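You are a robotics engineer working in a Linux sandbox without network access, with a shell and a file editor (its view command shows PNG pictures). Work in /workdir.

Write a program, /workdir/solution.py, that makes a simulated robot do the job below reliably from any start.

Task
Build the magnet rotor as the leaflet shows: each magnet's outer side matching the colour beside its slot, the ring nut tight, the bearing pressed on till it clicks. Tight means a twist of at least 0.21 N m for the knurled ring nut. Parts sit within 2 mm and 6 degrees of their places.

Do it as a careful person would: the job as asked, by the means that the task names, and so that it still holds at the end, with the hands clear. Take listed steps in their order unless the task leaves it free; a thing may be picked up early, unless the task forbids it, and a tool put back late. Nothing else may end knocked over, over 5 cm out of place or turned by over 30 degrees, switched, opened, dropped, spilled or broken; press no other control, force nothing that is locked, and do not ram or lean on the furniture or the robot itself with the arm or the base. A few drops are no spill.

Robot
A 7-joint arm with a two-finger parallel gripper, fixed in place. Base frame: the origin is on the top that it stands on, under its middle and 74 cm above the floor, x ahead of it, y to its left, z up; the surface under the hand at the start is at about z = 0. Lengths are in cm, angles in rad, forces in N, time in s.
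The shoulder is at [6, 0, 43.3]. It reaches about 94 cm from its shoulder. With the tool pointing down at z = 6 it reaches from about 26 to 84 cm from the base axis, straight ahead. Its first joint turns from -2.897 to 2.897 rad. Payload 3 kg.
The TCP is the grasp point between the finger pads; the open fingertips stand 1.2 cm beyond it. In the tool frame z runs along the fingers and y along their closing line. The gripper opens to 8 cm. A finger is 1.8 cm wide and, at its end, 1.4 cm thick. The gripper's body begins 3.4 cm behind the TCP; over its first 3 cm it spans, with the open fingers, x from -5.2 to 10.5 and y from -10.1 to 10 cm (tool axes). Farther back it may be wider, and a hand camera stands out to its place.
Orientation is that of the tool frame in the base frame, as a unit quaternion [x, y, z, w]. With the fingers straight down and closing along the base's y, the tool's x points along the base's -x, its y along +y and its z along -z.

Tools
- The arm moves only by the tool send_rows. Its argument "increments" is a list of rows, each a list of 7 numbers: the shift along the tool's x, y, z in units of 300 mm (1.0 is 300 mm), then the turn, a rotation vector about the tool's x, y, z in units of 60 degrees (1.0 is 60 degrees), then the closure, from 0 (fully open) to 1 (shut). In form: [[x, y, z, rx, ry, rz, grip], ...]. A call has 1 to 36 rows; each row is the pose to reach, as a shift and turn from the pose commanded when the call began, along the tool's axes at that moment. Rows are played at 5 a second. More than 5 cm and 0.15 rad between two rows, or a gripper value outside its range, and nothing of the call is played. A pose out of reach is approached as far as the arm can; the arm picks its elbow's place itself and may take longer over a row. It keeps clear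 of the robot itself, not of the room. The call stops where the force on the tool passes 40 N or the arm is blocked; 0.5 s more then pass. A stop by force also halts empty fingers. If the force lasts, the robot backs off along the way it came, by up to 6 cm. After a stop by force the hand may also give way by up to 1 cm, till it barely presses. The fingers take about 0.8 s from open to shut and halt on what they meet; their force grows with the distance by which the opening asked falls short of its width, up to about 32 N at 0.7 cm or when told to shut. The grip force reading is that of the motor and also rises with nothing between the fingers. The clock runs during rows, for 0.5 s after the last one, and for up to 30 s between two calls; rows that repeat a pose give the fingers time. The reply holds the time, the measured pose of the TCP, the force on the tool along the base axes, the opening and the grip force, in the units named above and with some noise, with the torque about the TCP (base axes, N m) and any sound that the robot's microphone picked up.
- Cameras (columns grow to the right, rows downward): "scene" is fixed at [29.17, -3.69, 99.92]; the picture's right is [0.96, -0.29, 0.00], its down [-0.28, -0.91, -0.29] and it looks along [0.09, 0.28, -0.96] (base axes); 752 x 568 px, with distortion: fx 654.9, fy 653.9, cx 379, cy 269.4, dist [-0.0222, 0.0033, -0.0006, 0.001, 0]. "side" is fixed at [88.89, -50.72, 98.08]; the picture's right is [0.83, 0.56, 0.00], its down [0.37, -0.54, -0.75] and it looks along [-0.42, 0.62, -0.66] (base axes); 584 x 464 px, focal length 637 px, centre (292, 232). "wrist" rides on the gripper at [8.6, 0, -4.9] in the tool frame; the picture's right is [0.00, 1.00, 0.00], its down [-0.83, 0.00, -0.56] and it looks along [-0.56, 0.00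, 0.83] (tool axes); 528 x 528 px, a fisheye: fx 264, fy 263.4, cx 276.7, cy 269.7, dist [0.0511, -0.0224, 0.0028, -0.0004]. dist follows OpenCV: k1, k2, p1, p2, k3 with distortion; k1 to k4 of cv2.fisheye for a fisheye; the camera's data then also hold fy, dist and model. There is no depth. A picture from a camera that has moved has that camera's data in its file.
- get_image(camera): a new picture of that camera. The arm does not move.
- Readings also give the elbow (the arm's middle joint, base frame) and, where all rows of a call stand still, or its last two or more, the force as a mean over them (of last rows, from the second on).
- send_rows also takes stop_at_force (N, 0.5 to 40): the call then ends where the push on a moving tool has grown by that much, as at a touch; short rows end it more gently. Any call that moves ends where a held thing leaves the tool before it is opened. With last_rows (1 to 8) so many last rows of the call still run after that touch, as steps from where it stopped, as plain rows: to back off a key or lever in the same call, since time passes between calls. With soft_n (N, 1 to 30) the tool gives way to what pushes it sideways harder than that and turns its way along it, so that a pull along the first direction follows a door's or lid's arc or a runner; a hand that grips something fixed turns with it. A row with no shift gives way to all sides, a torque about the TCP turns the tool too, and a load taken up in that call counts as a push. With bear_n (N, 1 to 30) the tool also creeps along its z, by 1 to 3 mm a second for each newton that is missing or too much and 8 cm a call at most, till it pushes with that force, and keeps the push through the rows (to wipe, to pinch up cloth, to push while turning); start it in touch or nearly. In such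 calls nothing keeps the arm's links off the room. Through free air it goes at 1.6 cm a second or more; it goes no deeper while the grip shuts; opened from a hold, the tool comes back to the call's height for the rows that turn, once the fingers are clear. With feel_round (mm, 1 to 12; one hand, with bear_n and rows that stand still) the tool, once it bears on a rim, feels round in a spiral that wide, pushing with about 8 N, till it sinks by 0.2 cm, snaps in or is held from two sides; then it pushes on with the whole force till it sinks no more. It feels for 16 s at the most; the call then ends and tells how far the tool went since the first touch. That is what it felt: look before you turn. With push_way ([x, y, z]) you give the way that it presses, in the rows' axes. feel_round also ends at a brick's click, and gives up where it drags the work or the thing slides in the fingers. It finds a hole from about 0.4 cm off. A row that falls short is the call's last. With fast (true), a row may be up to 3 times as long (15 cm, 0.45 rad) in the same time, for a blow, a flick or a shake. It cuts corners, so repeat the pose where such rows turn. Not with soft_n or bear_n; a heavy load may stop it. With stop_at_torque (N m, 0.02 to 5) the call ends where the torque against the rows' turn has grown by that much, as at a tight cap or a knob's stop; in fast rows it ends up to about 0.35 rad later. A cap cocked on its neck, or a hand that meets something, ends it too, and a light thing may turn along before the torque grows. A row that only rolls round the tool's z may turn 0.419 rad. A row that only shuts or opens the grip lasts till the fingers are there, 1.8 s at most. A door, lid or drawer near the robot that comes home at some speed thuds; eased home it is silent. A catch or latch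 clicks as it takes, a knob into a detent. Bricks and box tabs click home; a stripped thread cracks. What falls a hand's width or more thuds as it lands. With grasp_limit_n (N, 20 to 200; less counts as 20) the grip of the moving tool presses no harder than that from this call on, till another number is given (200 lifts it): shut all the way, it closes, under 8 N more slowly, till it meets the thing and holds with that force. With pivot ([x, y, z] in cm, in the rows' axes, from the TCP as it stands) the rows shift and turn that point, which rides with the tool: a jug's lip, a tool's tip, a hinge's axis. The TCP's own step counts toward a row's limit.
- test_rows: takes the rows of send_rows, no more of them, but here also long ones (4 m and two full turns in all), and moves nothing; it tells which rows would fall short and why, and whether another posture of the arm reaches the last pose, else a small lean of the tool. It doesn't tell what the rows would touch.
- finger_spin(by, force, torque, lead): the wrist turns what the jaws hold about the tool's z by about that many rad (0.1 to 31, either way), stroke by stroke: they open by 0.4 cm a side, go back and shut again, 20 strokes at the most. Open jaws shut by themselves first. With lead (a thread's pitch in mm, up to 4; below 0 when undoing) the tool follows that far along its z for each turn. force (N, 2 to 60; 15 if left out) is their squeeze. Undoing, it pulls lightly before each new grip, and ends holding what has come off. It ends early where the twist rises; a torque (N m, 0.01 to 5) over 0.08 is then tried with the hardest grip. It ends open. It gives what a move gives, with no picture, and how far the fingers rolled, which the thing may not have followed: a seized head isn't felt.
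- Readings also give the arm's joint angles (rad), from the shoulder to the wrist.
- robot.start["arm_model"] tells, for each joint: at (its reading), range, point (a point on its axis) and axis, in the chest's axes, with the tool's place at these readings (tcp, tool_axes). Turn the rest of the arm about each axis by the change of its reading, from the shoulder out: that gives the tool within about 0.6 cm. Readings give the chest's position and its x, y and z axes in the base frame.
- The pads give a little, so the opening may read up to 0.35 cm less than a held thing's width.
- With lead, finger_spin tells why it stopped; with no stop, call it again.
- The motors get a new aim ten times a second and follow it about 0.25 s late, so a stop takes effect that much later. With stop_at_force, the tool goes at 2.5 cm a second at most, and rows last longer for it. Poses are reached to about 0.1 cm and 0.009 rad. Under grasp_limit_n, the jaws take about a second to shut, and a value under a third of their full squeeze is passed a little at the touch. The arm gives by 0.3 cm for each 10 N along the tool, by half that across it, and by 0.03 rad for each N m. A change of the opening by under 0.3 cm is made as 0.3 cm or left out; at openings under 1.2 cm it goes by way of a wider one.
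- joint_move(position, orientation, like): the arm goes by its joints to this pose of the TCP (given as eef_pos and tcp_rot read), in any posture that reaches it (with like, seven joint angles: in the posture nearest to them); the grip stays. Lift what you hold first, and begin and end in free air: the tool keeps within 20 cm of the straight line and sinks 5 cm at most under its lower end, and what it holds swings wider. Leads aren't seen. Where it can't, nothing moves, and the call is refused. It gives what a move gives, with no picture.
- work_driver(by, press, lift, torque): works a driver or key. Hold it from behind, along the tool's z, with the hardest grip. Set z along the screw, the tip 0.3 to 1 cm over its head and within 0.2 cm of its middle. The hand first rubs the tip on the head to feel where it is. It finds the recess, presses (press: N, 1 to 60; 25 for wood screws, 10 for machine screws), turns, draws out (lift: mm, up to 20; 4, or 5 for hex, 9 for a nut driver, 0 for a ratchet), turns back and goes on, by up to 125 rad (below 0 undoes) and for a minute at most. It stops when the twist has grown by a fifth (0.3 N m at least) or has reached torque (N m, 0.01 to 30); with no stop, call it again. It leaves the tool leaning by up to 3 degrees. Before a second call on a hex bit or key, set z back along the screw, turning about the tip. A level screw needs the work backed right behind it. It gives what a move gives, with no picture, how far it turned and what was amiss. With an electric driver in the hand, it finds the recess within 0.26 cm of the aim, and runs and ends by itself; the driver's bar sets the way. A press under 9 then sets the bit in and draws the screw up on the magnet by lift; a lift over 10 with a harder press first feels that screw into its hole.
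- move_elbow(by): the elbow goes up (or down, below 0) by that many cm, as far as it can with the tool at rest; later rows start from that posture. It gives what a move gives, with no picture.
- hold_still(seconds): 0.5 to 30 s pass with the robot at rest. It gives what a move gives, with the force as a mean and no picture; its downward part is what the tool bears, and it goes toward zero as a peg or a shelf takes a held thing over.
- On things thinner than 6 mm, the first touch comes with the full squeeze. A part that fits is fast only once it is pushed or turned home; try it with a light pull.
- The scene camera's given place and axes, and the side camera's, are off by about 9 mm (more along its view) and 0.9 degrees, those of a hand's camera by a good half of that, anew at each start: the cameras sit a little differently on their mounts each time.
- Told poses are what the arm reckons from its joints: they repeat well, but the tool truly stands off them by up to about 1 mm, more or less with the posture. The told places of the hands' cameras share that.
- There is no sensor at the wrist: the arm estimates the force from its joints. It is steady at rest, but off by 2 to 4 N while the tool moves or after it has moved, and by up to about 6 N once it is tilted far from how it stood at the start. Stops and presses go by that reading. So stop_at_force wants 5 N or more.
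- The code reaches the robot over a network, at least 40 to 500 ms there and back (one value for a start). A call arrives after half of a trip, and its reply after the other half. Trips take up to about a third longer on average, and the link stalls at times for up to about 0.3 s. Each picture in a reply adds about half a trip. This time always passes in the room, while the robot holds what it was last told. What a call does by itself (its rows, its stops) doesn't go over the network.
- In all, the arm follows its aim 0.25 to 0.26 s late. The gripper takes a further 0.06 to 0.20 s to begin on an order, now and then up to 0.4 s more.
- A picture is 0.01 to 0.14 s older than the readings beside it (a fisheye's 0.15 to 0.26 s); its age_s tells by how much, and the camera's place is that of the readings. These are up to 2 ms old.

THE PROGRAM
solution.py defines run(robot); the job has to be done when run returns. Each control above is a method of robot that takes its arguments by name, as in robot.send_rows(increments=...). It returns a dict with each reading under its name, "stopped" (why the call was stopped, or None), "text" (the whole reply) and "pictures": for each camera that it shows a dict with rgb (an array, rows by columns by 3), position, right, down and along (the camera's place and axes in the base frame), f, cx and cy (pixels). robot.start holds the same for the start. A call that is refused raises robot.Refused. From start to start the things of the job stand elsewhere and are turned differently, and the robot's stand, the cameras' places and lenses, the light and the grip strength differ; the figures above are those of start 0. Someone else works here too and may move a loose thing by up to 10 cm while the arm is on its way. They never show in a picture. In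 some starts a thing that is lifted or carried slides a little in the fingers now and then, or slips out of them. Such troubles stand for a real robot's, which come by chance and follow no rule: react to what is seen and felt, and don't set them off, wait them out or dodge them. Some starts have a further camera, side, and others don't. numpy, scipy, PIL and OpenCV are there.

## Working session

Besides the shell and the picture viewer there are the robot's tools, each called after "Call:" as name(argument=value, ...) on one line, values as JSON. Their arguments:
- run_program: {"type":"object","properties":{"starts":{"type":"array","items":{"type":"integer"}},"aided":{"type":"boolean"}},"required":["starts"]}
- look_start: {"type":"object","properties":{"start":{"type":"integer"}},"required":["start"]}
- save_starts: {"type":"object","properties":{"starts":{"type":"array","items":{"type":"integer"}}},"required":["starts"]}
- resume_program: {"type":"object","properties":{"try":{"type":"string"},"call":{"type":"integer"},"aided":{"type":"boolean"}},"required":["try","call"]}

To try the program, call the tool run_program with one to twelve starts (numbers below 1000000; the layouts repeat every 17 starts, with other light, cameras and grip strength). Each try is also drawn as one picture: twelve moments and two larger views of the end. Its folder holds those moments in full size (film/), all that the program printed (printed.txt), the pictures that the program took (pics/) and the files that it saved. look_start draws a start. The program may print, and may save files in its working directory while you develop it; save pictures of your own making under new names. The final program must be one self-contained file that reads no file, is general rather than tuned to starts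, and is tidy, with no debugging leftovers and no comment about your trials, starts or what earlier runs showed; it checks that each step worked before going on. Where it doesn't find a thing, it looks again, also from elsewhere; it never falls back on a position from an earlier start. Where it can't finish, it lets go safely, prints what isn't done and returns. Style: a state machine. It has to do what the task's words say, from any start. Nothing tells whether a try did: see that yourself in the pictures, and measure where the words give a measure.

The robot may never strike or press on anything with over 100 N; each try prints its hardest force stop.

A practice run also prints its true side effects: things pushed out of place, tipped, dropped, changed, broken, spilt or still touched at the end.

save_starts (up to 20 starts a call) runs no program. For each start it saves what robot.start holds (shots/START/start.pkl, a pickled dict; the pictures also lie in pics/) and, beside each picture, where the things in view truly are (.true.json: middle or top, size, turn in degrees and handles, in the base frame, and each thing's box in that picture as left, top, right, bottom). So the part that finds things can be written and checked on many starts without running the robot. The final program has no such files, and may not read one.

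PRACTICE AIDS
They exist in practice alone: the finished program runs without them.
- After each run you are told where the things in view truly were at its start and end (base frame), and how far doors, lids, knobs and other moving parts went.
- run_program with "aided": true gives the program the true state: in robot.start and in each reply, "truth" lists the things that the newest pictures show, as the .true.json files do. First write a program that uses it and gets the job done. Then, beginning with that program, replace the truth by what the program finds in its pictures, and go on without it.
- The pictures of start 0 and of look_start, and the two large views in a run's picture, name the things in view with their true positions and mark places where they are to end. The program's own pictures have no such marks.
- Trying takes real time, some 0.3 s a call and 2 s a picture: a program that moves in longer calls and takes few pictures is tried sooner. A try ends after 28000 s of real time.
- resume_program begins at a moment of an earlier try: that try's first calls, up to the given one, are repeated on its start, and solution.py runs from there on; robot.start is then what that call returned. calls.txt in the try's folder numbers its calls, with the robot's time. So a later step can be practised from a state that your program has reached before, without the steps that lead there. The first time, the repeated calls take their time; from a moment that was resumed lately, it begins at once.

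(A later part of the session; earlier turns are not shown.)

```bash
cd /workdir && cat src/c_arm.py dev/log.py dev/drop.py
```

```text
# ---------------------------------------------------------------- the arm

class Kinematics:
    """The arm's joints, from the model that the robot gives."""

    FAMILIES = ([0.0, 0.5, 0.0, 2.3, 0.0, 0.4, 0.0],  # elbow up, to the left, to the right
                [1.3, 1.0, -1.0, 2.5, 1.7, 0.8, -1.1],
                [-1.3, 1.0, 1.0, 2.5, -1.7, 0.8, 1.1])

    def __init__(self, start):
        model, chest = start["arm_model"], np.array(start["chest position"])
        self.zero = np.array(model["at"])
        self.low, self.high = np.array(model["range"]).T + [[0.04], [-0.04]]
        self.low[5] = max(self.low[5], -0.3)  # beyond this the hand comes too near the forearm
        self.points = np.array(model["point"]) + chest
        self.axes = np.array(model["axis"]) / np.linalg.norm(model["axis"], axis=1)[:, None]
        self.tool = Pose(np.array(model["tcp"]) + chest, np.array(model["tool_axes"]).T)
        self.skew = np.array([np.cross(np.eye(3), axis) for axis in self.axes])
        self.shoulder = self.points[0]

    def forward(self, joints):
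        """The tool's pose, and a point on each joint's axis and its direction."""
        angle = (joints - self.zero)[:, None, None]
        turns = np.eye(3) + np.sin(angle) * self.skew + (1 - np.cos(angle)) * (self.skew @ self.skew)
        R, shift, points, axes = np.eye(3), np.zeros(3), np.empty((7, 3)), np.empty((7, 3))
        for k in range(7):
            points[k], axes[k] = R @ self.points[k] + shift, R @ self.axes[k]
            R = R @ turns[k]
            shift = points[k] - R @ self.points[k]
        return Pose(shift, R) * self.tool, points, axes

    def solve(self, pose, joints):
        """Joint angles near the given ones that reach the pose, or None."""
        for _ in range(30):
            tool, points, axes = self.forward(joints)
            error = np.r_[(pose.p - tool.p) / 30, tool.angle_to(pose)]
            if np.abs(error).max() < 5e-4:
                return joints
            jacobian = np.r_[np.cross(axes, tool.p - points).T / 30, axes.T]
            free = np.ones(7)
            for _ in range(2):
                step = free * (jacobian.T @ np.linalg.solve((jacobian * free) @ jacobian.T + 1e-4 * np.eye(6), error))
                free = free * ~(((joints <= self.low) & (step < 0)) | ((joints >= self.high) & (step > 0)))
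            joints = np.clip(joints + step * min(1.0, 0.4 / np.abs(step).max()), self.low, self.high)
        return None

    def follow(self, poses, joints):
        """The joint angles along a way, or None where it can't be followed."""
        track = []
        for pose in poses:
            before, joints = joints, self.solve(pose, joints)
            if joints is None or (track and np.abs(joints - before).max() > 0.5):
                return None
            track.append(joints)
        return np.array(track)

    def seeds(self, pose):
        """A first guess of the joint angles for each family of postures."""
        side = bearing_of(pose.p - self.shoulder)
        middle = (self.low[6] + self.high[6]) / 2
        for family in self.FAMILIES:
            joints = np.array(family)
            joints[0] += side
            joints[6] = middle + wrap(joints[6] + side + np.pi - pose.yaw - middle)
            yield np.clip(joints, self.low, self.high)

    def roomy(self, first, last, share, height):
        """An elbow-up posture with the tool well out and at this height, at a share of the way between two others."""
        sides = [bearing_of(self.forward(joints)[0].p - self.shoulder) for joints in (first, last)]
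        side, joints = np.interp(share, [0, 1], sides), np.array(self.FAMILIES[0])
        joints[0], joints[6] = side, np.interp(share, [0, 1], [first[6], last[6]])
        place = self.shoulder * [1, 1, 0] + 48 * heading(side) + height * UP
        solved = self.solve(tool_pose(place, self.forward(joints)[0].yaw), joints)
        return joints if solved is None else solved

    def legs(self, first, last):
        """Postures, a short way apart, that keep the tool level and at its height from one posture to another."""
        count = int((np.abs(last - first) / [1.2, 1, 1, 1, 1, 1, 2.5]).max()) + 1
        heights = np.linspace(*(self.forward(joints)[0].p[2] for joints in (first, last)), count + 1)
        legs = []
        for between, height in zip(np.linspace(first, last, count + 1)[1:-1], heights[1:]):
            tool = self.forward(between)[0]
            level = self.solve(tool_pose(tool.at_height(height).p, tool.yaw), between)
            legs.append(between if level is None else level)
        return legs + [last]

    def strain(self, track):
        """Grows as the joints come near their ends."""
        room = np.minimum(track - self.low, self.high - track).min(axis=0)
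        wanted = np.array([0.3, 0.15, 0.3, 0.12, 0.3, 0.2, 0.35])
        return float((np.maximum(1 - room / wanted, 0) ** 2).sum())

    def link_clearance(self, joints, obstacles):
        """The least distance between the forearm and the obstacles."""
        _, points, _ = self.forward(joints)
        spine = np.linspace(points[3], points[4], 8)
        high = obstacles[obstacles[:, 2] > spine[:, 2].min() - 12]
        return float(np.linalg.norm(high[:, None] - spine, axis=2).min()) - 7.5 if len(high) else 10.0


HIGH, LOW = 32.0, 17.0  # travel heights: above the leaflet, and above the parts

Route = namedtuple("Route", "way joints cost")  # poses from the travel height down, and the joints at the first


class Arm:
    """Moves the hand and keeps track of the pose that was commanded last."""

    def __init__(self, robot):
        self.robot, self.reply = robot, robot.start
        self.kinematics = Kinematics(robot.start)
        self.aim = self.pose
        self.gap_asked = min(8.0, self.gap)
        self.load = self.width = None  # what the hand holds, placed in the tool frame, and how wide that is
        self.travel_height = HIGH
        self.way_out = []
        self.sounds = []

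    @property
    def pose(self):
        return Pose(np.array(self.reply["eef_pos"], float), Rotation.from_quat(self.reply["tcp_rot"]).as_matrix())

    @property
    def joints(self):
        return np.array(self.reply["joint angles"], float)

    @property
    def gap(self):
        return self.reply["finger_gap"]

    def call(self, control, **arguments):
        """Works one of the robot's controls; gives why it was stopped, or None."""
        try:
            self.reply = getattr(self.robot, control)(**arguments)
        except self.robot.Refused as refusal:
            raise Trouble(f"{control} was refused: {refusal}") from None
        if self.reply.get("heard"):
            self.sounds.append(str(self.reply["heard"]))
        self.aim = self.pose
        return self.reply["stopped"]

    def is_at(self, goal):
        return np.linalg.norm(self.pose.p - goal.p) < 0.2 and np.linalg.norm(self.pose.angle_to(goal)) < 0.02

    def send(self, poses, gap=None, **options):
        """Plays these poses as rows; gives why the call was stopped, or None."""
        self.gap_asked = self.gap_asked if gap is None else gap
        closure = float(np.clip(1 - self.gap_asked / 8, 0, 1))
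        rows = [[*map(float, self.aim.R.T @ (pose.p - self.aim.p) / 30),
                 *map(float, self.aim.R.T @ self.aim.angle_to(pose) / (TAU / 6)), closure] for pose in poses]
        stopped = self.call("send_rows", increments=rows, **options)
        if not stopped and "bear_n" not in options and self.is_at(poses[-1]):
            self.aim = poses[-1]
        return stopped

    def steps(self, goal, step, turn_step=0.13):
        count = int(np.ceil(max(np.linalg.norm(goal.p - self.aim.p) / step,
                                np.linalg.norm(self.aim.angle_to(goal)) / turn_step, 1)))
        return [self.aim.toward(goal, k / count) for k in range(1, count + 1)]

    def move(self, goal, step=3.0, gap=None, rest=0):
        """A straight move through free air."""
        for _ in range(4):
            stopped = self.send((self.steps(goal, step) + [goal] * rest)[:36], gap)
            if stopped:
                raise Trouble(f"the arm was stopped: {stopped}")
            if self.is_at(goal):
                return
        raise Trouble("the arm can't reach its aim")

    def reach(self, goal):
        """Comes to rest at a pose, unless the tool is there."""
        if not self.is_at(goal):
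            self.move(goal, rest=1)

    def place_exactly(self, goal, step=1.5, within=0.03):
        """Moves, then takes out what error is left."""
        self.move(goal, step, rest=1)
        for _ in range(4):
            if flat_distance(self.pose.p, goal.p) < within and abs(self.pose.p[2] - goal.p[2]) < 2 * within:
                break
            self.aim = self.aim.toward(self.pose, 0.5)
            self.move(goal, rest=1)

    def touch(self, goal, force, step=0.25):
        """Moves slowly until something is met; tells whether it was."""
        for _ in range(4):
            rows = self.steps(goal, step)
            if self.send(rows[:36], stop_at_force=force):
                return True
            if len(rows) <= 36:
                break
        return False

    def bear_down(self, force, poses=None, **options):
        """Pushes straight down with this force, at rest or through these poses."""
        return self.send(poses or [self.aim] * 6, bear_n=force, push_way=(-self.aim.R[2]).tolist(), **options)

    def set_gap(self, gap):
        self.send([self.aim] * 3, gap)

    def grips(self, width):
        """Tells whether the fingers stand as they do on a thing of this width."""
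        return -0.4 < self.gap - width < 0.2

    def take(self, part, width):
        """Notes that the fingers hold this part, which they have drawn to their middle."""
        load = part.at(self.pose.inverse() * part.pose)
        self.load, self.width = load.at(load.pose.moved(load.centre * [0, -1, 0])), width

    def held(self):
        """What the hand holds, as a list of things in the base frame."""
        return [self.load.at(self.pose * self.load.pose)] if self.load else []

    @staticmethod
    def room(poses, gap, obstacles, load=None):
        """The least distance between the obstacles and the hand, with a load, at these poses."""
        things = [hand(pose, gap) for pose in poses] + [load.at(pose * load.pose) for pose in poses if load]
        return min(thing.clearance(obstacles) for thing in things)

    def route(self, poses, gap, obstacles, load=None):
        """Plans the way from the travel height down through these poses; None if there is none."""
        kinematics, best = self.kinematics, None
        outward = heading(bearing_of(poses[0].p - kinematics.shoulder))
        for shift in (0.0, 5.0, 10.0, -5.0):
            gate = poses[0].at_height(max(self.travel_height, poses[0].p[2])).moved(shift * outward)
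            if shift and self.room(along([gate, poses[0]]), gap, obstacles, load) < 1.0:
                continue
            way_up = along([*poses[::-1], gate, gate.raised(3)], 3.0)
            for family, seed in enumerate(kinematics.seeds(poses[-1])):
                track = kinematics.follow(way_up, seed)
                if track is None or kinematics.link_clearance(track[0], obstacles) < 1.0:
                    continue
                cost = kinematics.strain(track) + 0.25 * (family > 0) + 0.02 * abs(shift)
                if best is None or cost < best.cost:
                    best = Route([gate, *poses], track[-1], cost)
                if best.cost < 0.2:
                    return best
        return best

    def leave(self):
        """Goes straight up, then back out the way that it came in."""
        while self.way_out:
            pose = self.way_out[0]
            if flat_distance(pose.p, self.aim.p) < 4.0:
                pose = self.aim.at_height(max(pose.p[2], self.aim.p[2]))
            if np.linalg.norm(pose.p - self.aim.p) > 0.5:
                self.move(pose)
            self.way_out.pop(0)

    def is_free(self, legs, obstacles):
        """Tells whether the hand, its load and the forearm keep well clear from each posture to the next."""
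        track = np.vstack([np.linspace(a, b, 9)[1:] for a, b in zip(legs, legs[1:])])[:-1]
        poses = [self.kinematics.forward(joints)[0] for joints in track]
        return (min(pose.p[2] for pose in poses) > self.travel_height - 2.5
                and self.room(poses, 8.0, obstacles, self.load) > 2.0
                and min(self.kinematics.link_clearance(joints, obstacles) for joints in track) > 2.0)

    def transfers(self, route):
        """Lists of postures from over the tool to over a route: the lowest and the most direct first."""
        kinematics = self.kinematics
        for lift, stops in sorted(product((0, 3, 7, 12, 17, 23), range(3)), key=lambda way: way[0] + 8 * way[1]):
            height = self.travel_height + lift
            first, last = (kinematics.solve(pose.at_height(max(pose.p[2], height)), joints)
                           for pose, joints in ((self.aim, self.joints), (route.way[0], route.joints)))
            if first is not None and last is not None:
                shares = np.linspace(0, 1, stops) if stops > 1 else [0.5] * stops
                postures = [first, *(kinematics.roomy(first, last, share, height + 6) for share in shares), last]
                yield [first] + [leg for a, b in zip(postures, postures[1:]) for leg in kinematics.legs(a, b)]

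    def travel(self, route, obstacles, gap=None):
        """Goes by the joints to the top of a route."""
        self.leave()
        gate = route.way[0]
        legs = next((legs for legs in self.transfers(route) if self.is_free(legs, obstacles)), None)
        if legs is None:
            raise Trouble("no free way for the arm")
        poses = [self.kinematics.forward(joints)[0] for joints in legs]
        if poses[0].p[2] > self.aim.p[2] + 0.3:
            self.move(poses[0])
        for pose, joints in zip(poses[1:], legs[1:]):
            self.swing_to(pose, joints)
        self.way_out = [route.way[1], gate] if flat_distance(gate.p, route.way[1].p) > 1 else [gate]
        if not self.is_at(gate) or gap not in (None, self.gap_asked):
            self.move(gate, gap=gap, rest=1)

    def swing_to(self, goal, joints):
        try:
            stopped = self.call("joint_move", position=goal.p.tolist(), like=joints.tolist(),
                                orientation=Rotation.from_matrix(goal.R).as_quat().tolist())
        except Trouble:
            return self.move(goal, step=1.5)
        if stopped:
            raise Trouble(f"the arm was stopped: {stopped}")
        if self.is_at(goal):
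            self.aim = goal


# ================================================================ development logging (not part of the solution)
import pickle, sys, traceback
np.set_printoptions(precision=2, suppress=True, linewidth=200)
LOG = open('log.txt', 'w'); SHOTS = []; CTX = {}
def say(*a): print(*a, file=LOG, flush=True)
def _true(kind, near):
    w = kind.name.split()[-1]
    c = [t for t in CTX.get('truth') or [] if t['name'].split()[-1] == w]
    return min(c, key=lambda t: np.linalg.norm(np.array(t['centre']) - near)) if c else None
def _err(thing):
    c = thing.pose.apply([0, 0, thing.kind.height / 2]); t = _true(thing.kind, c)
    if not t: return f'at {thing.pose.p} yaw {np.degrees(thing.pose.yaw):.0f}'
    return f"at {thing.pose.p} err {c - t['centre']} dyaw {np.degrees(wrap(thing.pose.yaw - np.radians(t['yaw']), thing.kind.period or 1e-9)):.0f} tilt {t.get('tilt')}/{np.degrees(np.arccos(thing.pose.R[2, 2].clip(-1, 1))):.0f}"
class _Robot:
    def __init__(s, r): s.r = r; s.start = r.start; s.Refused = r.Refused; s.n = 0
    def __getattr__(s, name):
        def f(**k):
            s.n += 1
            try: r = getattr(s.r, name)(**k)
            except s.Refused as e: say(f'    #{s.n} {name} REFUSED {e}'); raise
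            if name == 'get_image': CTX['truth'] = r.get('truth'); CTX['pic'] = r['pictures'].get('wrist')
            o = {a: b for a, b in k.items() if a not in ('increments', 'position', 'orientation', 'like', 'push_way', 'camera')}
            if o or r.get('stopped') or r.get('heard'):
                say(f"    #{s.n} t{r['time']:.0f} {name} {o} p {r['eef_pos']} F {r['ft_force']} gap {r['finger_gap']}", *[f'{a}: {str(r[a])[:150]}' for a in ('stopped', 'heard', 'fingers rolled') if r.get(a)])
            return r
        return f
_look = Scout.look
def look(self):
    v = _look(self); j = CTX['job']
    SHOTS.append(dict(tag=f"{CTX['state']} {ORDER[min(j.done, 10)].name} {j.done}", pic=CTX['pic'], tool=tuple(self.arm.pose), gap=self.arm.gap, truth=CTX['truth'], mount=self.mount and tuple(self.mount), call=self.robot.n,
                      things=[(t.kind.name, tuple(t.pose)) for t in self.bench.things()], held=[(t.kind.name, tuple(t.pose)) for t in self.arm.held()]))
    say(f'  shot {len(SHOTS) - 1} call {self.robot.n}')
    for h in self.arm.held():
        c = h.pose.apply([0, 0, h.kind.height / 2]); t = _true(h.kind, c)
        if t: say('  INHAND', h.kind.name, 'true', self.arm.pose.inverse().apply(t['centre']), 'tilt', t.get('tilt'), 'model', self.arm.pose.inverse().apply(c), 'gap', self.arm.gap)
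    return v
Scout.look = look
_refit = Scout.refit
def refit(self, thing, views, twists, others):
    r = _refit(self, thing, views, twists, others); seen, q = r if r[0] else fit(thing, views, twists, others)
    l = likeness(seen, views[-1:], others, unseen=1.0 - thing.stands)
    say(f'  refit {thing.kind.name} n{len(views)} q {q:.2f} like {l:.2f} moved {seen.centre - thing.centre} turned {np.linalg.norm(seen.pose.angle_to(thing.pose)):.2f}', _err(seen), '' if r[0] else 'REJECTED')
    return r
Scout.refit = refit
_stray, _fallen, _sil = stray_places, fallen_part, silhouette_pose
def stray_places(part, views, middle, half, things):
    r = _stray(part, views, middle, half, things); t = _true(part, np.array(middle))
    say(f'  stray n{len(views)} half {half}', *r, 'true', t and (t['centre'], t.get('tilt'))); return r
def silhouette_pose(*a):
    r = _sil(*a); say(f'  silhouette {r[1]:.2f}'); return r
def fallen_part(part, views, place, things):
    r = _fallen(part, views, place, things)
    say('  fallen', r and (f'centre {r.centre} up {r.pose.R[2]} low {r.lowest:.2f} ' + _err(r))); return r
_rescue = Planner.rescue
def rescue(self, part):
    t0 = time.process_time(); p = _rescue(self, part)
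    say('  rescue', p and f'cost {p.cost:.2f} w {p.width} gap {p.gap:.1f} lean {np.arcsin(-p.route.way[-1].R[2, 0]):.2f} at {p.route.way[-1].p} tilt {np.arccos(p.rest.pose.R[2, 2].clip(-1, 1)):.2f}', f'{time.process_time() - t0:.0f}s'); return p
Planner.rescue = rescue
_fb = Scout.follow_base
def follow_base(self, kind, views):
    a = self.bench.base_of(kind); _fb(self, kind, views); b = self.bench.base_of(kind); top = [0, 0, a.kind.height]
    if True: say(f'  base {a.kind.name} n{len(views)} top {b.pose.apply(top)} moved {b.pose.apply(top) - a.pose.apply(top)}', _err(b), 'KEPT' if a is b else '')
Scout.follow_base = follow_base
_hr = Scout.height_on_rotor
def hr(self, part, views):
    h = _hr(self, part, views); say('  height', h, _err(part)); return h
Scout.height_on_rotor = hr
_sightings = sightings
def sightings(kind, views, *a):
    r = _sightings(kind, views, *a)
    say(f'  sightings {kind.name} n{len(views)}', [round(s, 2) for s, _ in r], _err(r[0][1]) if r else '')
    return r
def _wrap(name):
    f = getattr(Job, name)
    def g(self):
        CTX['state'] = name; p = self.arm.pose
        say(f"[{name}] {ORDER[min(self.done, 10)].name} {self.done} t{self.arm.reply['time']:.0f} cpu{time.process_time():.0f} call {self.scout.robot.n} p {p.p} yaw {np.degrees(p.yaw):.0f} lean {-p.R[2, 0]:.2f} gap {self.arm.gap}")
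        try: return f(self)
        except Trouble as e: say('  TROUBLE', e); print(f'  ({self.done}) ', end=''); raise
    g.__name__ = name; setattr(Job, name, g)
for _n in STATES: _wrap(_n)
def run(robot):
    job = CTX['job'] = Job(_Robot(robot))
    try:
        if 'prepare' in globals(): prepare(job)
        job.run()
    except Exception: traceback.print_exc(file=sys.stdout)
    finally: pickle.dump(dict(shots=SHOTS, truth=CTX.get('truth'), start=robot.start.get('pictures')), open('shots.pkl', 'wb'))
    print('time', job.arm.reply['time'])
def prepare(job):
    rng = np.random.default_rng(int(job.arm.robot.start['pictures']['wrist']['rgb'].sum()) % 100000)
    todo = {int(rng.choice([0, 1, 1, -1])), *map(int, rng.choice(np.arange(2, 8), 2, replace=False)), int(rng.choice([8, 9, 9, 10, 10]))}
    print('drops', sorted(todo)); carry = Job.carry
    def dropping(self):
        if self.done not in todo: return carry(self)
        todo.discard(self.done); arm = self.arm
        top = arm.aim.at_height(max(arm.aim.p[2] + rng.uniform(2, 5), rng.uniform(6, 15)) + 1.5 * (self.kind is SHAFT)); arm.move(top)
        side = self.bench.fixed[FIXTURE].pose.p - top.p; side[2] = 0
        goal = top.moved(rng.uniform(0, 3) * side / np.linalg.norm(side) + [rng.uniform(-2, 2), rng.uniform(-2, 2), 0]).turned(rng.uniform(-.5, .5) * top.R[:, 1])
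        try: arm.move(goal)
        except Trouble: pass
        arm.set_gap(min(8, arm.width + 1.0)); say('  TEST DROP from', arm.pose.p); raise Trouble('test drop')
    dropping.__name__ = 'carry'; Job.carry = dropping
```

```bash
cd /workdir && cat src/d_view.py src/e_find.py
```

```text
# ---------------------------------------------------------------- pictures

def sample(image, pixels):
    where = pixels.reshape(len(pixels), -1, 2).astype(np.float32)
    return cv2.remap(image, where, None, cv2.INTER_LINEAR).reshape(*pixels.shape[:-1], image.shape[-1])


def grid(middle, half, step):
    """A level square of points; the rows run along x."""
    offsets = step * np.arange(-round(half / step), round(half / step) + 1)
    x, y = np.meshgrid(offsets, offsets)
    return middle + np.stack([x, y, 0 * x], axis=-1)


class View:
    """A picture and the camera that took it; hand is the gripper, where the camera rides on it."""

    def __init__(self, picture, hand=None, mount=None):
        axes = Rotation.from_matrix(np.array([picture["right"], picture["down"], picture["along"]]).T)
        self.told = Pose(np.array(picture["position"], float), axes.as_matrix())
        self.camera = self.told if mount is None else self.told * mount
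        self.focal = np.array([picture["f"], picture.get("fy", picture["f"])], float)
        self.centre = np.array([picture["cx"], picture["cy"]], float)
        self.lens = np.r_[picture.get("dist", []), np.zeros(5)]
        self.fisheye = picture.get("model") == "fisheye"
        self.image = cv2.GaussianBlur(np.asarray(picture["rgb"], np.float32), (0, 0), 0.7)
        self.hand = hand

    def project(self, points):
        seen = (points - self.camera.p) @ self.camera.R
        across, depth, k = seen[..., :2], seen[..., 2:], self.lens
        if self.fisheye:
            radius = np.linalg.norm(across, axis=-1, keepdims=True) + 1e-9
            angle = np.arctan2(radius, depth)
            flat = across / radius * angle * np.polyval([k[3], k[2], k[1], k[0], 1], angle ** 2)
        else:
            flat = across / np.maximum(depth, 1.0)
            square = np.minimum((flat ** 2).sum(axis=-1, keepdims=True), 2.0)
            flat = flat * np.polyval([k[4], k[1], k[0], 1], square)
        return flat * self.focal + self.centre

    @cached_property
    def tints(self):
        """For each pixel: how much lighter, warmer and greener it is than the bare table round it, and its contrast."""
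        tints = np.log(self.image + 4) @ np.float32([[1 / 3, 1, -0.5], [1 / 3, 0, 1], [1 / 3, -1, -0.5]])
        ground = grid(self.camera.at_height(0).p, 1.2 * self.camera.p[2], self.camera.p[2] / 25).reshape(-1, 3)
        ground = ground[self.shows(ground, [PLATFORM]) & (np.linalg.norm(ground, axis=1) < 90)]
        seen = sample(tints, self.project(ground))
        alike = (np.abs(seen[:, None] - seen[::3]) < [0.3, 0.08, 0.06]).all(axis=2)
        table = np.median(seen[alike[:, (alike.sum(axis=0) * (seen[::3, 0] < 5.0)).argmax()]], axis=0)
        small, local = cv2.resize(tints, None, fx=0.25, fy=0.25, interpolation=cv2.INTER_AREA) - table, 0
        for leeway in ([0.55, 0.08, 0.06], [0.3, 0.05, 0.05]):
            bare = (np.abs(small - local) < leeway).all(axis=2, keepdims=True).astype(np.float32)
            local = cv2.GaussianBlur(small * bare, (0, 0), 7) / (cv2.GaussianBlur(bare, (0, 0), 7)[..., None] + 0.01)
        window = cv2.getStructuringElement(cv2.MORPH_ELLIPSE, (5, 5))
        contrast = cv2.morphologyEx(tints[..., 0].copy(), cv2.MORPH_GRADIENT, window)
        return np.dstack([tints - table - cv2.resize(local, tints.shape[1::-1]), contrast])

    def has_colour(self, points, colour):
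        return colour.holds(sample(self.tints, self.project(points)))

    def shows(self, points, things=()):
        """Tells for each point whether it is in the picture, and behind neither the hand nor the things."""
        pixels, size = self.project(points), np.array(self.image.shape[1::-1])
        shown = ((pixels > 4) & (pixels < size - 5)).all(axis=-1)
        if self.fisheye:
            shown &= np.linalg.norm((pixels - self.centre) / self.focal, axis=-1) < 1.0
        for thing in [*things, self.hand] if self.hand else things:
            shown &= ~thing.blocks(self.camera.p, points)
        return shown


class Outline:
    """The edges of a thing that a view should show, and where the picture has them."""

    def __init__(self, view, thing, others=()):
        edges = thing.edges(view.camera.p)
        self.view, self.edges = view, edges[view.shows(thing.pose.apply(edges[:, 0]), [thing, *others])]
        placed = shifted(self.edges, thing.pose)
        along = view.project(placed[:, 0] + 0.01 * placed[:, 1]) - view.project(placed[:, 0])
        self.normals = along[:, ::-1] * [1, -1] / (np.linalg.norm(along, axis=1, keepdims=True) + 1e-9)
        self.pixels = self.weights = None

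    def drawn(self, pose):
        return self.view.project(pose.apply(self.edges[:, 0]))

    def sharpness(self, pixels):
        """From 0 to 1: how much the colour changes across the edges at these pixels."""
        ahead, behind = (np.sqrt(sample(self.view.image, pixels + side * self.normals) + 4) for side in (0.9, -0.9))
        change = np.linalg.norm(ahead - behind, axis=-1)
        return change / (change + 1.0)

    def snap(self, pose, reach):
        """Looks for the true edges within so many pixels of where this pose puts them."""
        ladder = np.arange(-reach - 0.25, reach + 0.26, 0.25)
        pixels = self.drawn(pose) + ladder[:, None, None] * self.normals
        sharp = self.sharpness(pixels)
        peaks = (sharp[1:-1] >= sharp[:-2]) & (sharp[1:-1] >= sharp[2:])
        liked = sharp[1:-1] * peaks * (1 - 0.4 * (ladder[1:-1, None] / reach) ** 2)
        best, each = liked.argmax(axis=0), np.arange(len(self.edges))
        self.pixels = pixels[best + 1, each]
        self.weights = np.clip((liked[best, each] - 0.15) / 0.4, 0, 1)

    def misfit(self, pose):
        return ((self.drawn(pose) - self.pixels) * self.normals).sum(axis=1)

    def agreement(self, pose):
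        """For each edge point, from 0 to 1: how well the picture bears it out."""
        return self.weights * (np.abs(self.misfit(pose)) < 1.0)


def likeness(thing, views, others=(), poses=None, unseen=0.0):
    """The share of a thing's own colours that the views show, at its pose or at each of several near it.

    It is unseen where all its patches are hidden.
    """
    placings = [thing.pose] if poses is None else poses
    hits, count = np.full(len(placings), unseen), 1
    for view in views:
        for colour, points in chain(*thing.kind.looks):
            shown = points[view.shows(thing.pose.apply(points), [thing, *others])]
            if colour.wanted and len(shown):
                hits += view.has_colour(np.array([pose.apply(shown) for pose in placings]), colour).sum(axis=1)
                count += len(shown)
    return float(hits[0] / count) if poses is None else hits / count


def displaced(pose, twist):
    return pose.turned(twist[3:]).moved(twist[:3])


def freedom(x=0.0, y=0.0, z=0.0, yaw=0.0):
    """The ways in which an upright thing may be off, each as a shift and turn of the likely size."""
    twists = np.diag([x, y, z, 0, 0, yaw])
    return twists[twists.any(axis=1)]


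def pivot(thing, point, vector):
    """The twist that turns a thing round a point."""
    return np.r_[np.cross(vector, thing.pose.p - point), vector]


def fit(thing, views, twists, others=()):
    """Moves a thing along the twists until its edges lie on the pictures'; also gives how well they do."""
    def place(amounts):
        return displaced(thing.pose, amounts @ twists)

    def outlines_at(amounts):
        outlines = (Outline(view, thing.at(place(amounts)), others) for view in views)
        return [outline for outline in outlines if len(outline.edges) > 10]

    def best_of(trials):
        poses = [place(trial) for trial in trials]
        score = sum(outline.sharpness(np.array([outline.drawn(pose) for pose in poses])).sum(axis=1)
                    for outline in outlines)
        score *= 1 + likeness(thing, views, others, poses)
        return trials[np.argmax(score * (1 - 0.01 * (trials ** 2).sum(axis=1)))]

    def misfits(amounts):
        pose = place(amounts)
        return np.concatenate([outline.weights * outline.misfit(pose) for outline in outlines] + [0.3 * amounts])

    amounts, unit = np.zeros(len(twists)), np.eye(len(twists))
    outlines, ladder = outlines_at(amounts), np.linspace(-2, 2, 21)
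    if not outlines:
        return thing, 0.0
    amounts = best_of(np.array([a * unit[0] + b * unit[1] for a in ladder for b in ladder]))
    for direction in unit[::-1]:
        amounts = best_of(amounts + np.outer(ladder, direction))
    for reach in (3.0, 2.0, 1.5):
        outlines = outlines_at(amounts) or outlines
        for outline in outlines:
            outline.snap(place(amounts), reach)
        amounts = least_squares(misfits, amounts, loss="cauchy", f_scale=0.5).x
    agreement = np.concatenate([outline.agreement(place(amounts)) for outline in outlines])
    return thing.at(place(amounts)), float(agreement.mean())


def fit_mount(fixture, sightings, others=()):
    """How the camera truly sits on the hand, from views paired with where each puts the fixture.

    Gives the correction of the camera's pose, the fixture, and how well the pictures bear them out.
    """
    def unpack(values):
        mount = displaced(upright([0, 0, 0]), values[:6] * [0.5, 0.5, 0.5, 0.01, 0.01, 0.01])
        for view, _ in sightings:
            view.camera = view.told * mount
        return mount, displaced(fixture.pose, values[6:] @ freedom(x=2, y=2, yaw=0.1))

    def misfits(values):
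        pose = unpack(values)[1]
        return np.concatenate([outline.weights * outline.misfit(pose) for outline in outlines] + [0.3 * values])

    values = np.zeros(9)
    for loss, reach in (("soft_l1", 2.5), ("cauchy", 2.5), ("cauchy", 1.5)):
        outlines = [Outline(view, seen, others) for view, seen in sightings]
        for outline, (_, seen) in zip(outlines, sightings):
            outline.snap(seen.pose, reach)
        values = least_squares(misfits, values, loss=loss, f_scale=0.5).x
        mount, pose = unpack(values)
        sightings = [(view, fixture.at(pose)) for view, _ in sightings]
    return mount, fixture.at(pose), float(np.concatenate([outline.agreement(pose) for outline in outlines]).mean())


# ---------------------------------------------------------------- finding things

def colour_layer(views, colour, points, hiding):
    """How much of the colour the views show at a grid of points, and where any of them sees the grid."""
    total, weights = np.zeros(points.shape[:2], np.float32), np.zeros(points.shape[:2], np.float32)
    for view in views:
        coarse = points[1::3, 1::3]
        nearness = (view.camera.p[2] / np.linalg.norm(coarse - view.camera.p, axis=-1) ** 3) * 1e3
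        weight = np.float32(nearness * view.shows(coarse, hiding))
        weight = cv2.resize(cv2.erode(weight, None), total.shape, interpolation=cv2.INTER_NEAREST)
        total += weight * view.has_colour(points, colour)
        weights += weight
    return total / (weights + 1e-9), np.float32(weights > 0)


def matches(patches, period, views, middle, half, hiding, count=3):
    """The poses within a square on the table at which these patches show, each with a score from 0 to 1."""
    reach = max(np.linalg.norm(points[:, :2], axis=1).max() for _, points in patches)
    step = 0.2 if reach < 4 else 0.3 if reach < 15 else 0.7
    margin = int(reach / step) + 1
    places = grid(middle * [1, 1, 0], half + margin * step, step)
    layers = [colour_layer(views, colour, places + points[0, 2] * UP, hiding) for colour, points in patches]
    bins, inner = step * (np.arange(-margin, margin + 2) - 0.5), np.s_[margin:-margin, margin:-margin]
    best = best_yaw = 0
    for yaw in np.linspace(0, period, int(period * reach / (2 * step)) + 1, endpoint=False):
        score = 1
        for (_, points), (layer, seen) in zip(patches, layers):
            x, y, _ = upright([0, 0, 0], yaw).apply(points).T
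            kernel = np.float32(np.histogram2d(y, x, bins=[bins, bins])[0] / len(points))
            score = score * (cv2.filter2D(layer, -1, kernel) / np.maximum(cv2.filter2D(seen, -1, kernel), 0.6))[inner]
        best, best_yaw = np.maximum(best, score), np.where(score > best, yaw, best_yaw)
    best = cv2.GaussianBlur(best, (3, 3), 0.5).clip(min=0) ** min(1, 3 / len(patches))
    peaks = np.argwhere((best == ndimage.maximum_filter(best, int(3 / step))) & (best > 0.08))
    peaks = sorted(map(tuple, peaks), key=lambda peak: -best[peak])[:count]
    return [(float(best[peak]), upright(places[inner][peak], best_yaw[peak])) for peak in peaks]


def candidates(kind, views, middle, half, hiding=(), count=3):
    """Things of this kind, where the views have one of its looks; each with a score."""
    return [(score, Thing(kind, pose)) for patches in kind.looks
            for score, pose in matches(patches, kind.period, views, middle, half, hiding, count)]


def sightings(kind, views, middle, half, hiding=()):
    """Things of this kind that both colours and edges speak for, the likeliest first, each with a score."""
    found = []
    for score, thing in candidates(kind, views, middle, half, hiding):
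        spread, yaw, z = 0.25, 0.06 * (kind.period > 0), 0.4 * (isinstance(kind, Part) and len(views) > 1)
        if kind is LEAFLET_FOOT:
            thing, spread, yaw = Thing(LEAFLET, thing.pose * LEAFLET_LEAN), 0.6, 0.03
        nearest = sorted(views, key=lambda view: (not view.shows(thing.pose.apply([[0, 0, 1]]))[0],
                                                  np.linalg.norm(view.camera.p - thing.pose.p)))[:4]
        thing, quality = fit(thing, nearest, freedom(spread, spread, z, yaw), hiding)
        found.append((score * quality, thing))
    return sorted(found, key=lambda sighting: -sighting[0])


def confusing(part, things):
    """The things, with those that may show a fallen part's colour as backdrops."""
    plain = (RACK, STAND) if part.fallen.colour.wanted else ()
    return [thing if thing.kind in plain else Backdrop(*thing) for thing in things]


def stray_places(part, views, middle, half, things):
    """Places where the views agree on a blot of a part's colour that no known thing explains, the likeliest first."""
    colour, size = part.fallen.colour, np.linalg.norm(part.rims[:, :2], axis=1).max()
    outer, found = np.hypot(size, min(part.height / 2, 2)) + 0.8, []
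    for z in (0.4, 1.6, 2.8):
        patches = [(colour, ring(0.1, size / 2, z)), (~colour, ring(outer, outer + 0.5, z))]
        blots = matches(patches, 0.0, views, middle, half, confusing(part, things))
        found += [(score, blot.p + z * UP) for score, blot in blots]
    places = []
    for score, place in sorted(found, key=lambda candidate: -candidate[0]):
        if score > 0.3 and all(flat_distance(place, other) > 4 for other in places):
            places.append(place)
    return places


class Silhouette:
    """A view's rays round a place: where each ends on what is known, and whether it shows a fallen part's colour."""

    def __init__(self, view, part, place, things):
        self.part, self.eye = part, view.camera.p
        reach, distance = 0.6 * np.linalg.norm(np.ptp(part.rims, axis=0)) + 1.2, np.linalg.norm(place - self.eye)
        across = Pose(place, turn(turn_between(UP, (self.eye - place) / distance)))
        targets = across.apply(grid(np.zeros(3), reach, reach / 16))
        ladder = self.eye + (targets - self.eye) * (1 + np.linspace(-reach, reach, 40) / distance)[:, None, None, None]
        free = view.shows(ladder, things) & (ladder[..., 2] > 0)
        telling = free[0] & ndimage.binary_erosion(view.shows(ladder[0], confusing(part, things)), border_value=1)
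        marked = ndimage.binary_closing(view.has_colour(targets, part.fallen.colour)) & telling
        telling &= ndimage.binary_dilation(marked, iterations=4)
        ends = np.take_along_axis(ladder, np.minimum(free.sum(axis=0), 39)[None, ..., None], axis=0)[0]
        self.ends, self.marked = ends[telling], marked[telling]

    def overlap(self, origins, axes):
        """For poses of the part, given as arrays: on how many rays it and the colour both lie, and either does."""
        eye, ends = ((points - origins[:, None]) @ axes for points in (self.eye, self.ends))
        covered = np.any([solid.blocks(eye, ends) for solid in self.part.solids], axis=0)
        return np.array([(covered & self.marked).sum(axis=1), (covered | self.marked).sum(axis=1)])


def silhouette_pose(part, views, place, things):
    """The pose near a place in which a part best fills its colour in all views, and how well, from 0 to 1."""
    silhouettes = [Silhouette(view, part, place, things) for view in views]
    chance, middle = np.random.default_rng(0), part.height * 0.4 * UP
    centres, turns = place + chance.normal(0, 0.4, (900, 3)), Rotation.from_quat(chance.normal(size=(900, 4)))
    for spread in 0.45 * 0.75 ** np.arange(10):
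        axes = turns.as_matrix()
        origins = centres - axes @ middle
        both, either = sum(silhouette.overlap(origins, axes) for silhouette in silhouettes)
        sunk = -(origins[:, 2] + (axes[:, 2] @ part.rims.T).min(axis=1))
        scores = both / (either + 1) - 0.3 * np.maximum(sunk - 0.05, 0)
        best = np.argsort(-scores)[:30]
        parents, change = np.tile(best, 14), spread * chance.normal(size=(420, 6))
        change[:30] = 0
        centres, turns = centres[parents] + change[:, :3], Rotation.from_rotvec(0.7 * change[:, 3:]) * turns[parents]
    return Pose(origins[best[0]], axes[best[0]]), float(scores[best[0]])


def settled(part):
    """The part, levelled where it is all but level, and on the table or the rack where it is all but on them."""
    if part.kind.reversible and part.pose.R[2, 2] < 0:
        part = part.reversed()
    heights = part.pose.R[2]
    steepest = np.abs(heights).argmax()
    tilt = turn_between(part.pose.R[:, steepest] * np.sign(heights[steepest]), UP)
    if np.linalg.norm(tilt) < 0.17:
        part = part.turned(tilt)
    drop = min(part.lowest, part.lowest - RACK.height, key=abs)
    return part.at(part.pose.raised(-drop)) if abs(drop) < 0.25 else part


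def fallen_part(part, views, place, things):
    """A part that lies anyhow near a place, or None where the views do not bear one out."""
    pose, overlap = silhouette_pose(part, views, place, things)
    if overlap < 0.33:
        return None
    thing = Thing(part, pose)
    spins = np.linspace(0, part.period, 16 if part.period else 1, endpoint=False)
    ends = [thing, thing.reversed()] if part is CORE else [settled(thing)]
    guesses = sorted((end.turned(spin * end.axis) for end in ends for spin in spins),
                     key=lambda guess: -likeness(guess, views, things, unseen=0.3))
    fits = []
    for guess in guesses[:3]:
        turns = [pivot(guess, guess.centre, 0.08 * axis) for axis in guess.pose.R.T]
        fits.append(fit(guess, views, np.vstack([freedom(0.1, 0.1, 0.1), *turns]), things))
    thing, quality = max(fits, key=lambda fitted: fitted[1])
    return settled(thing) if quality > 0.3 else None
```

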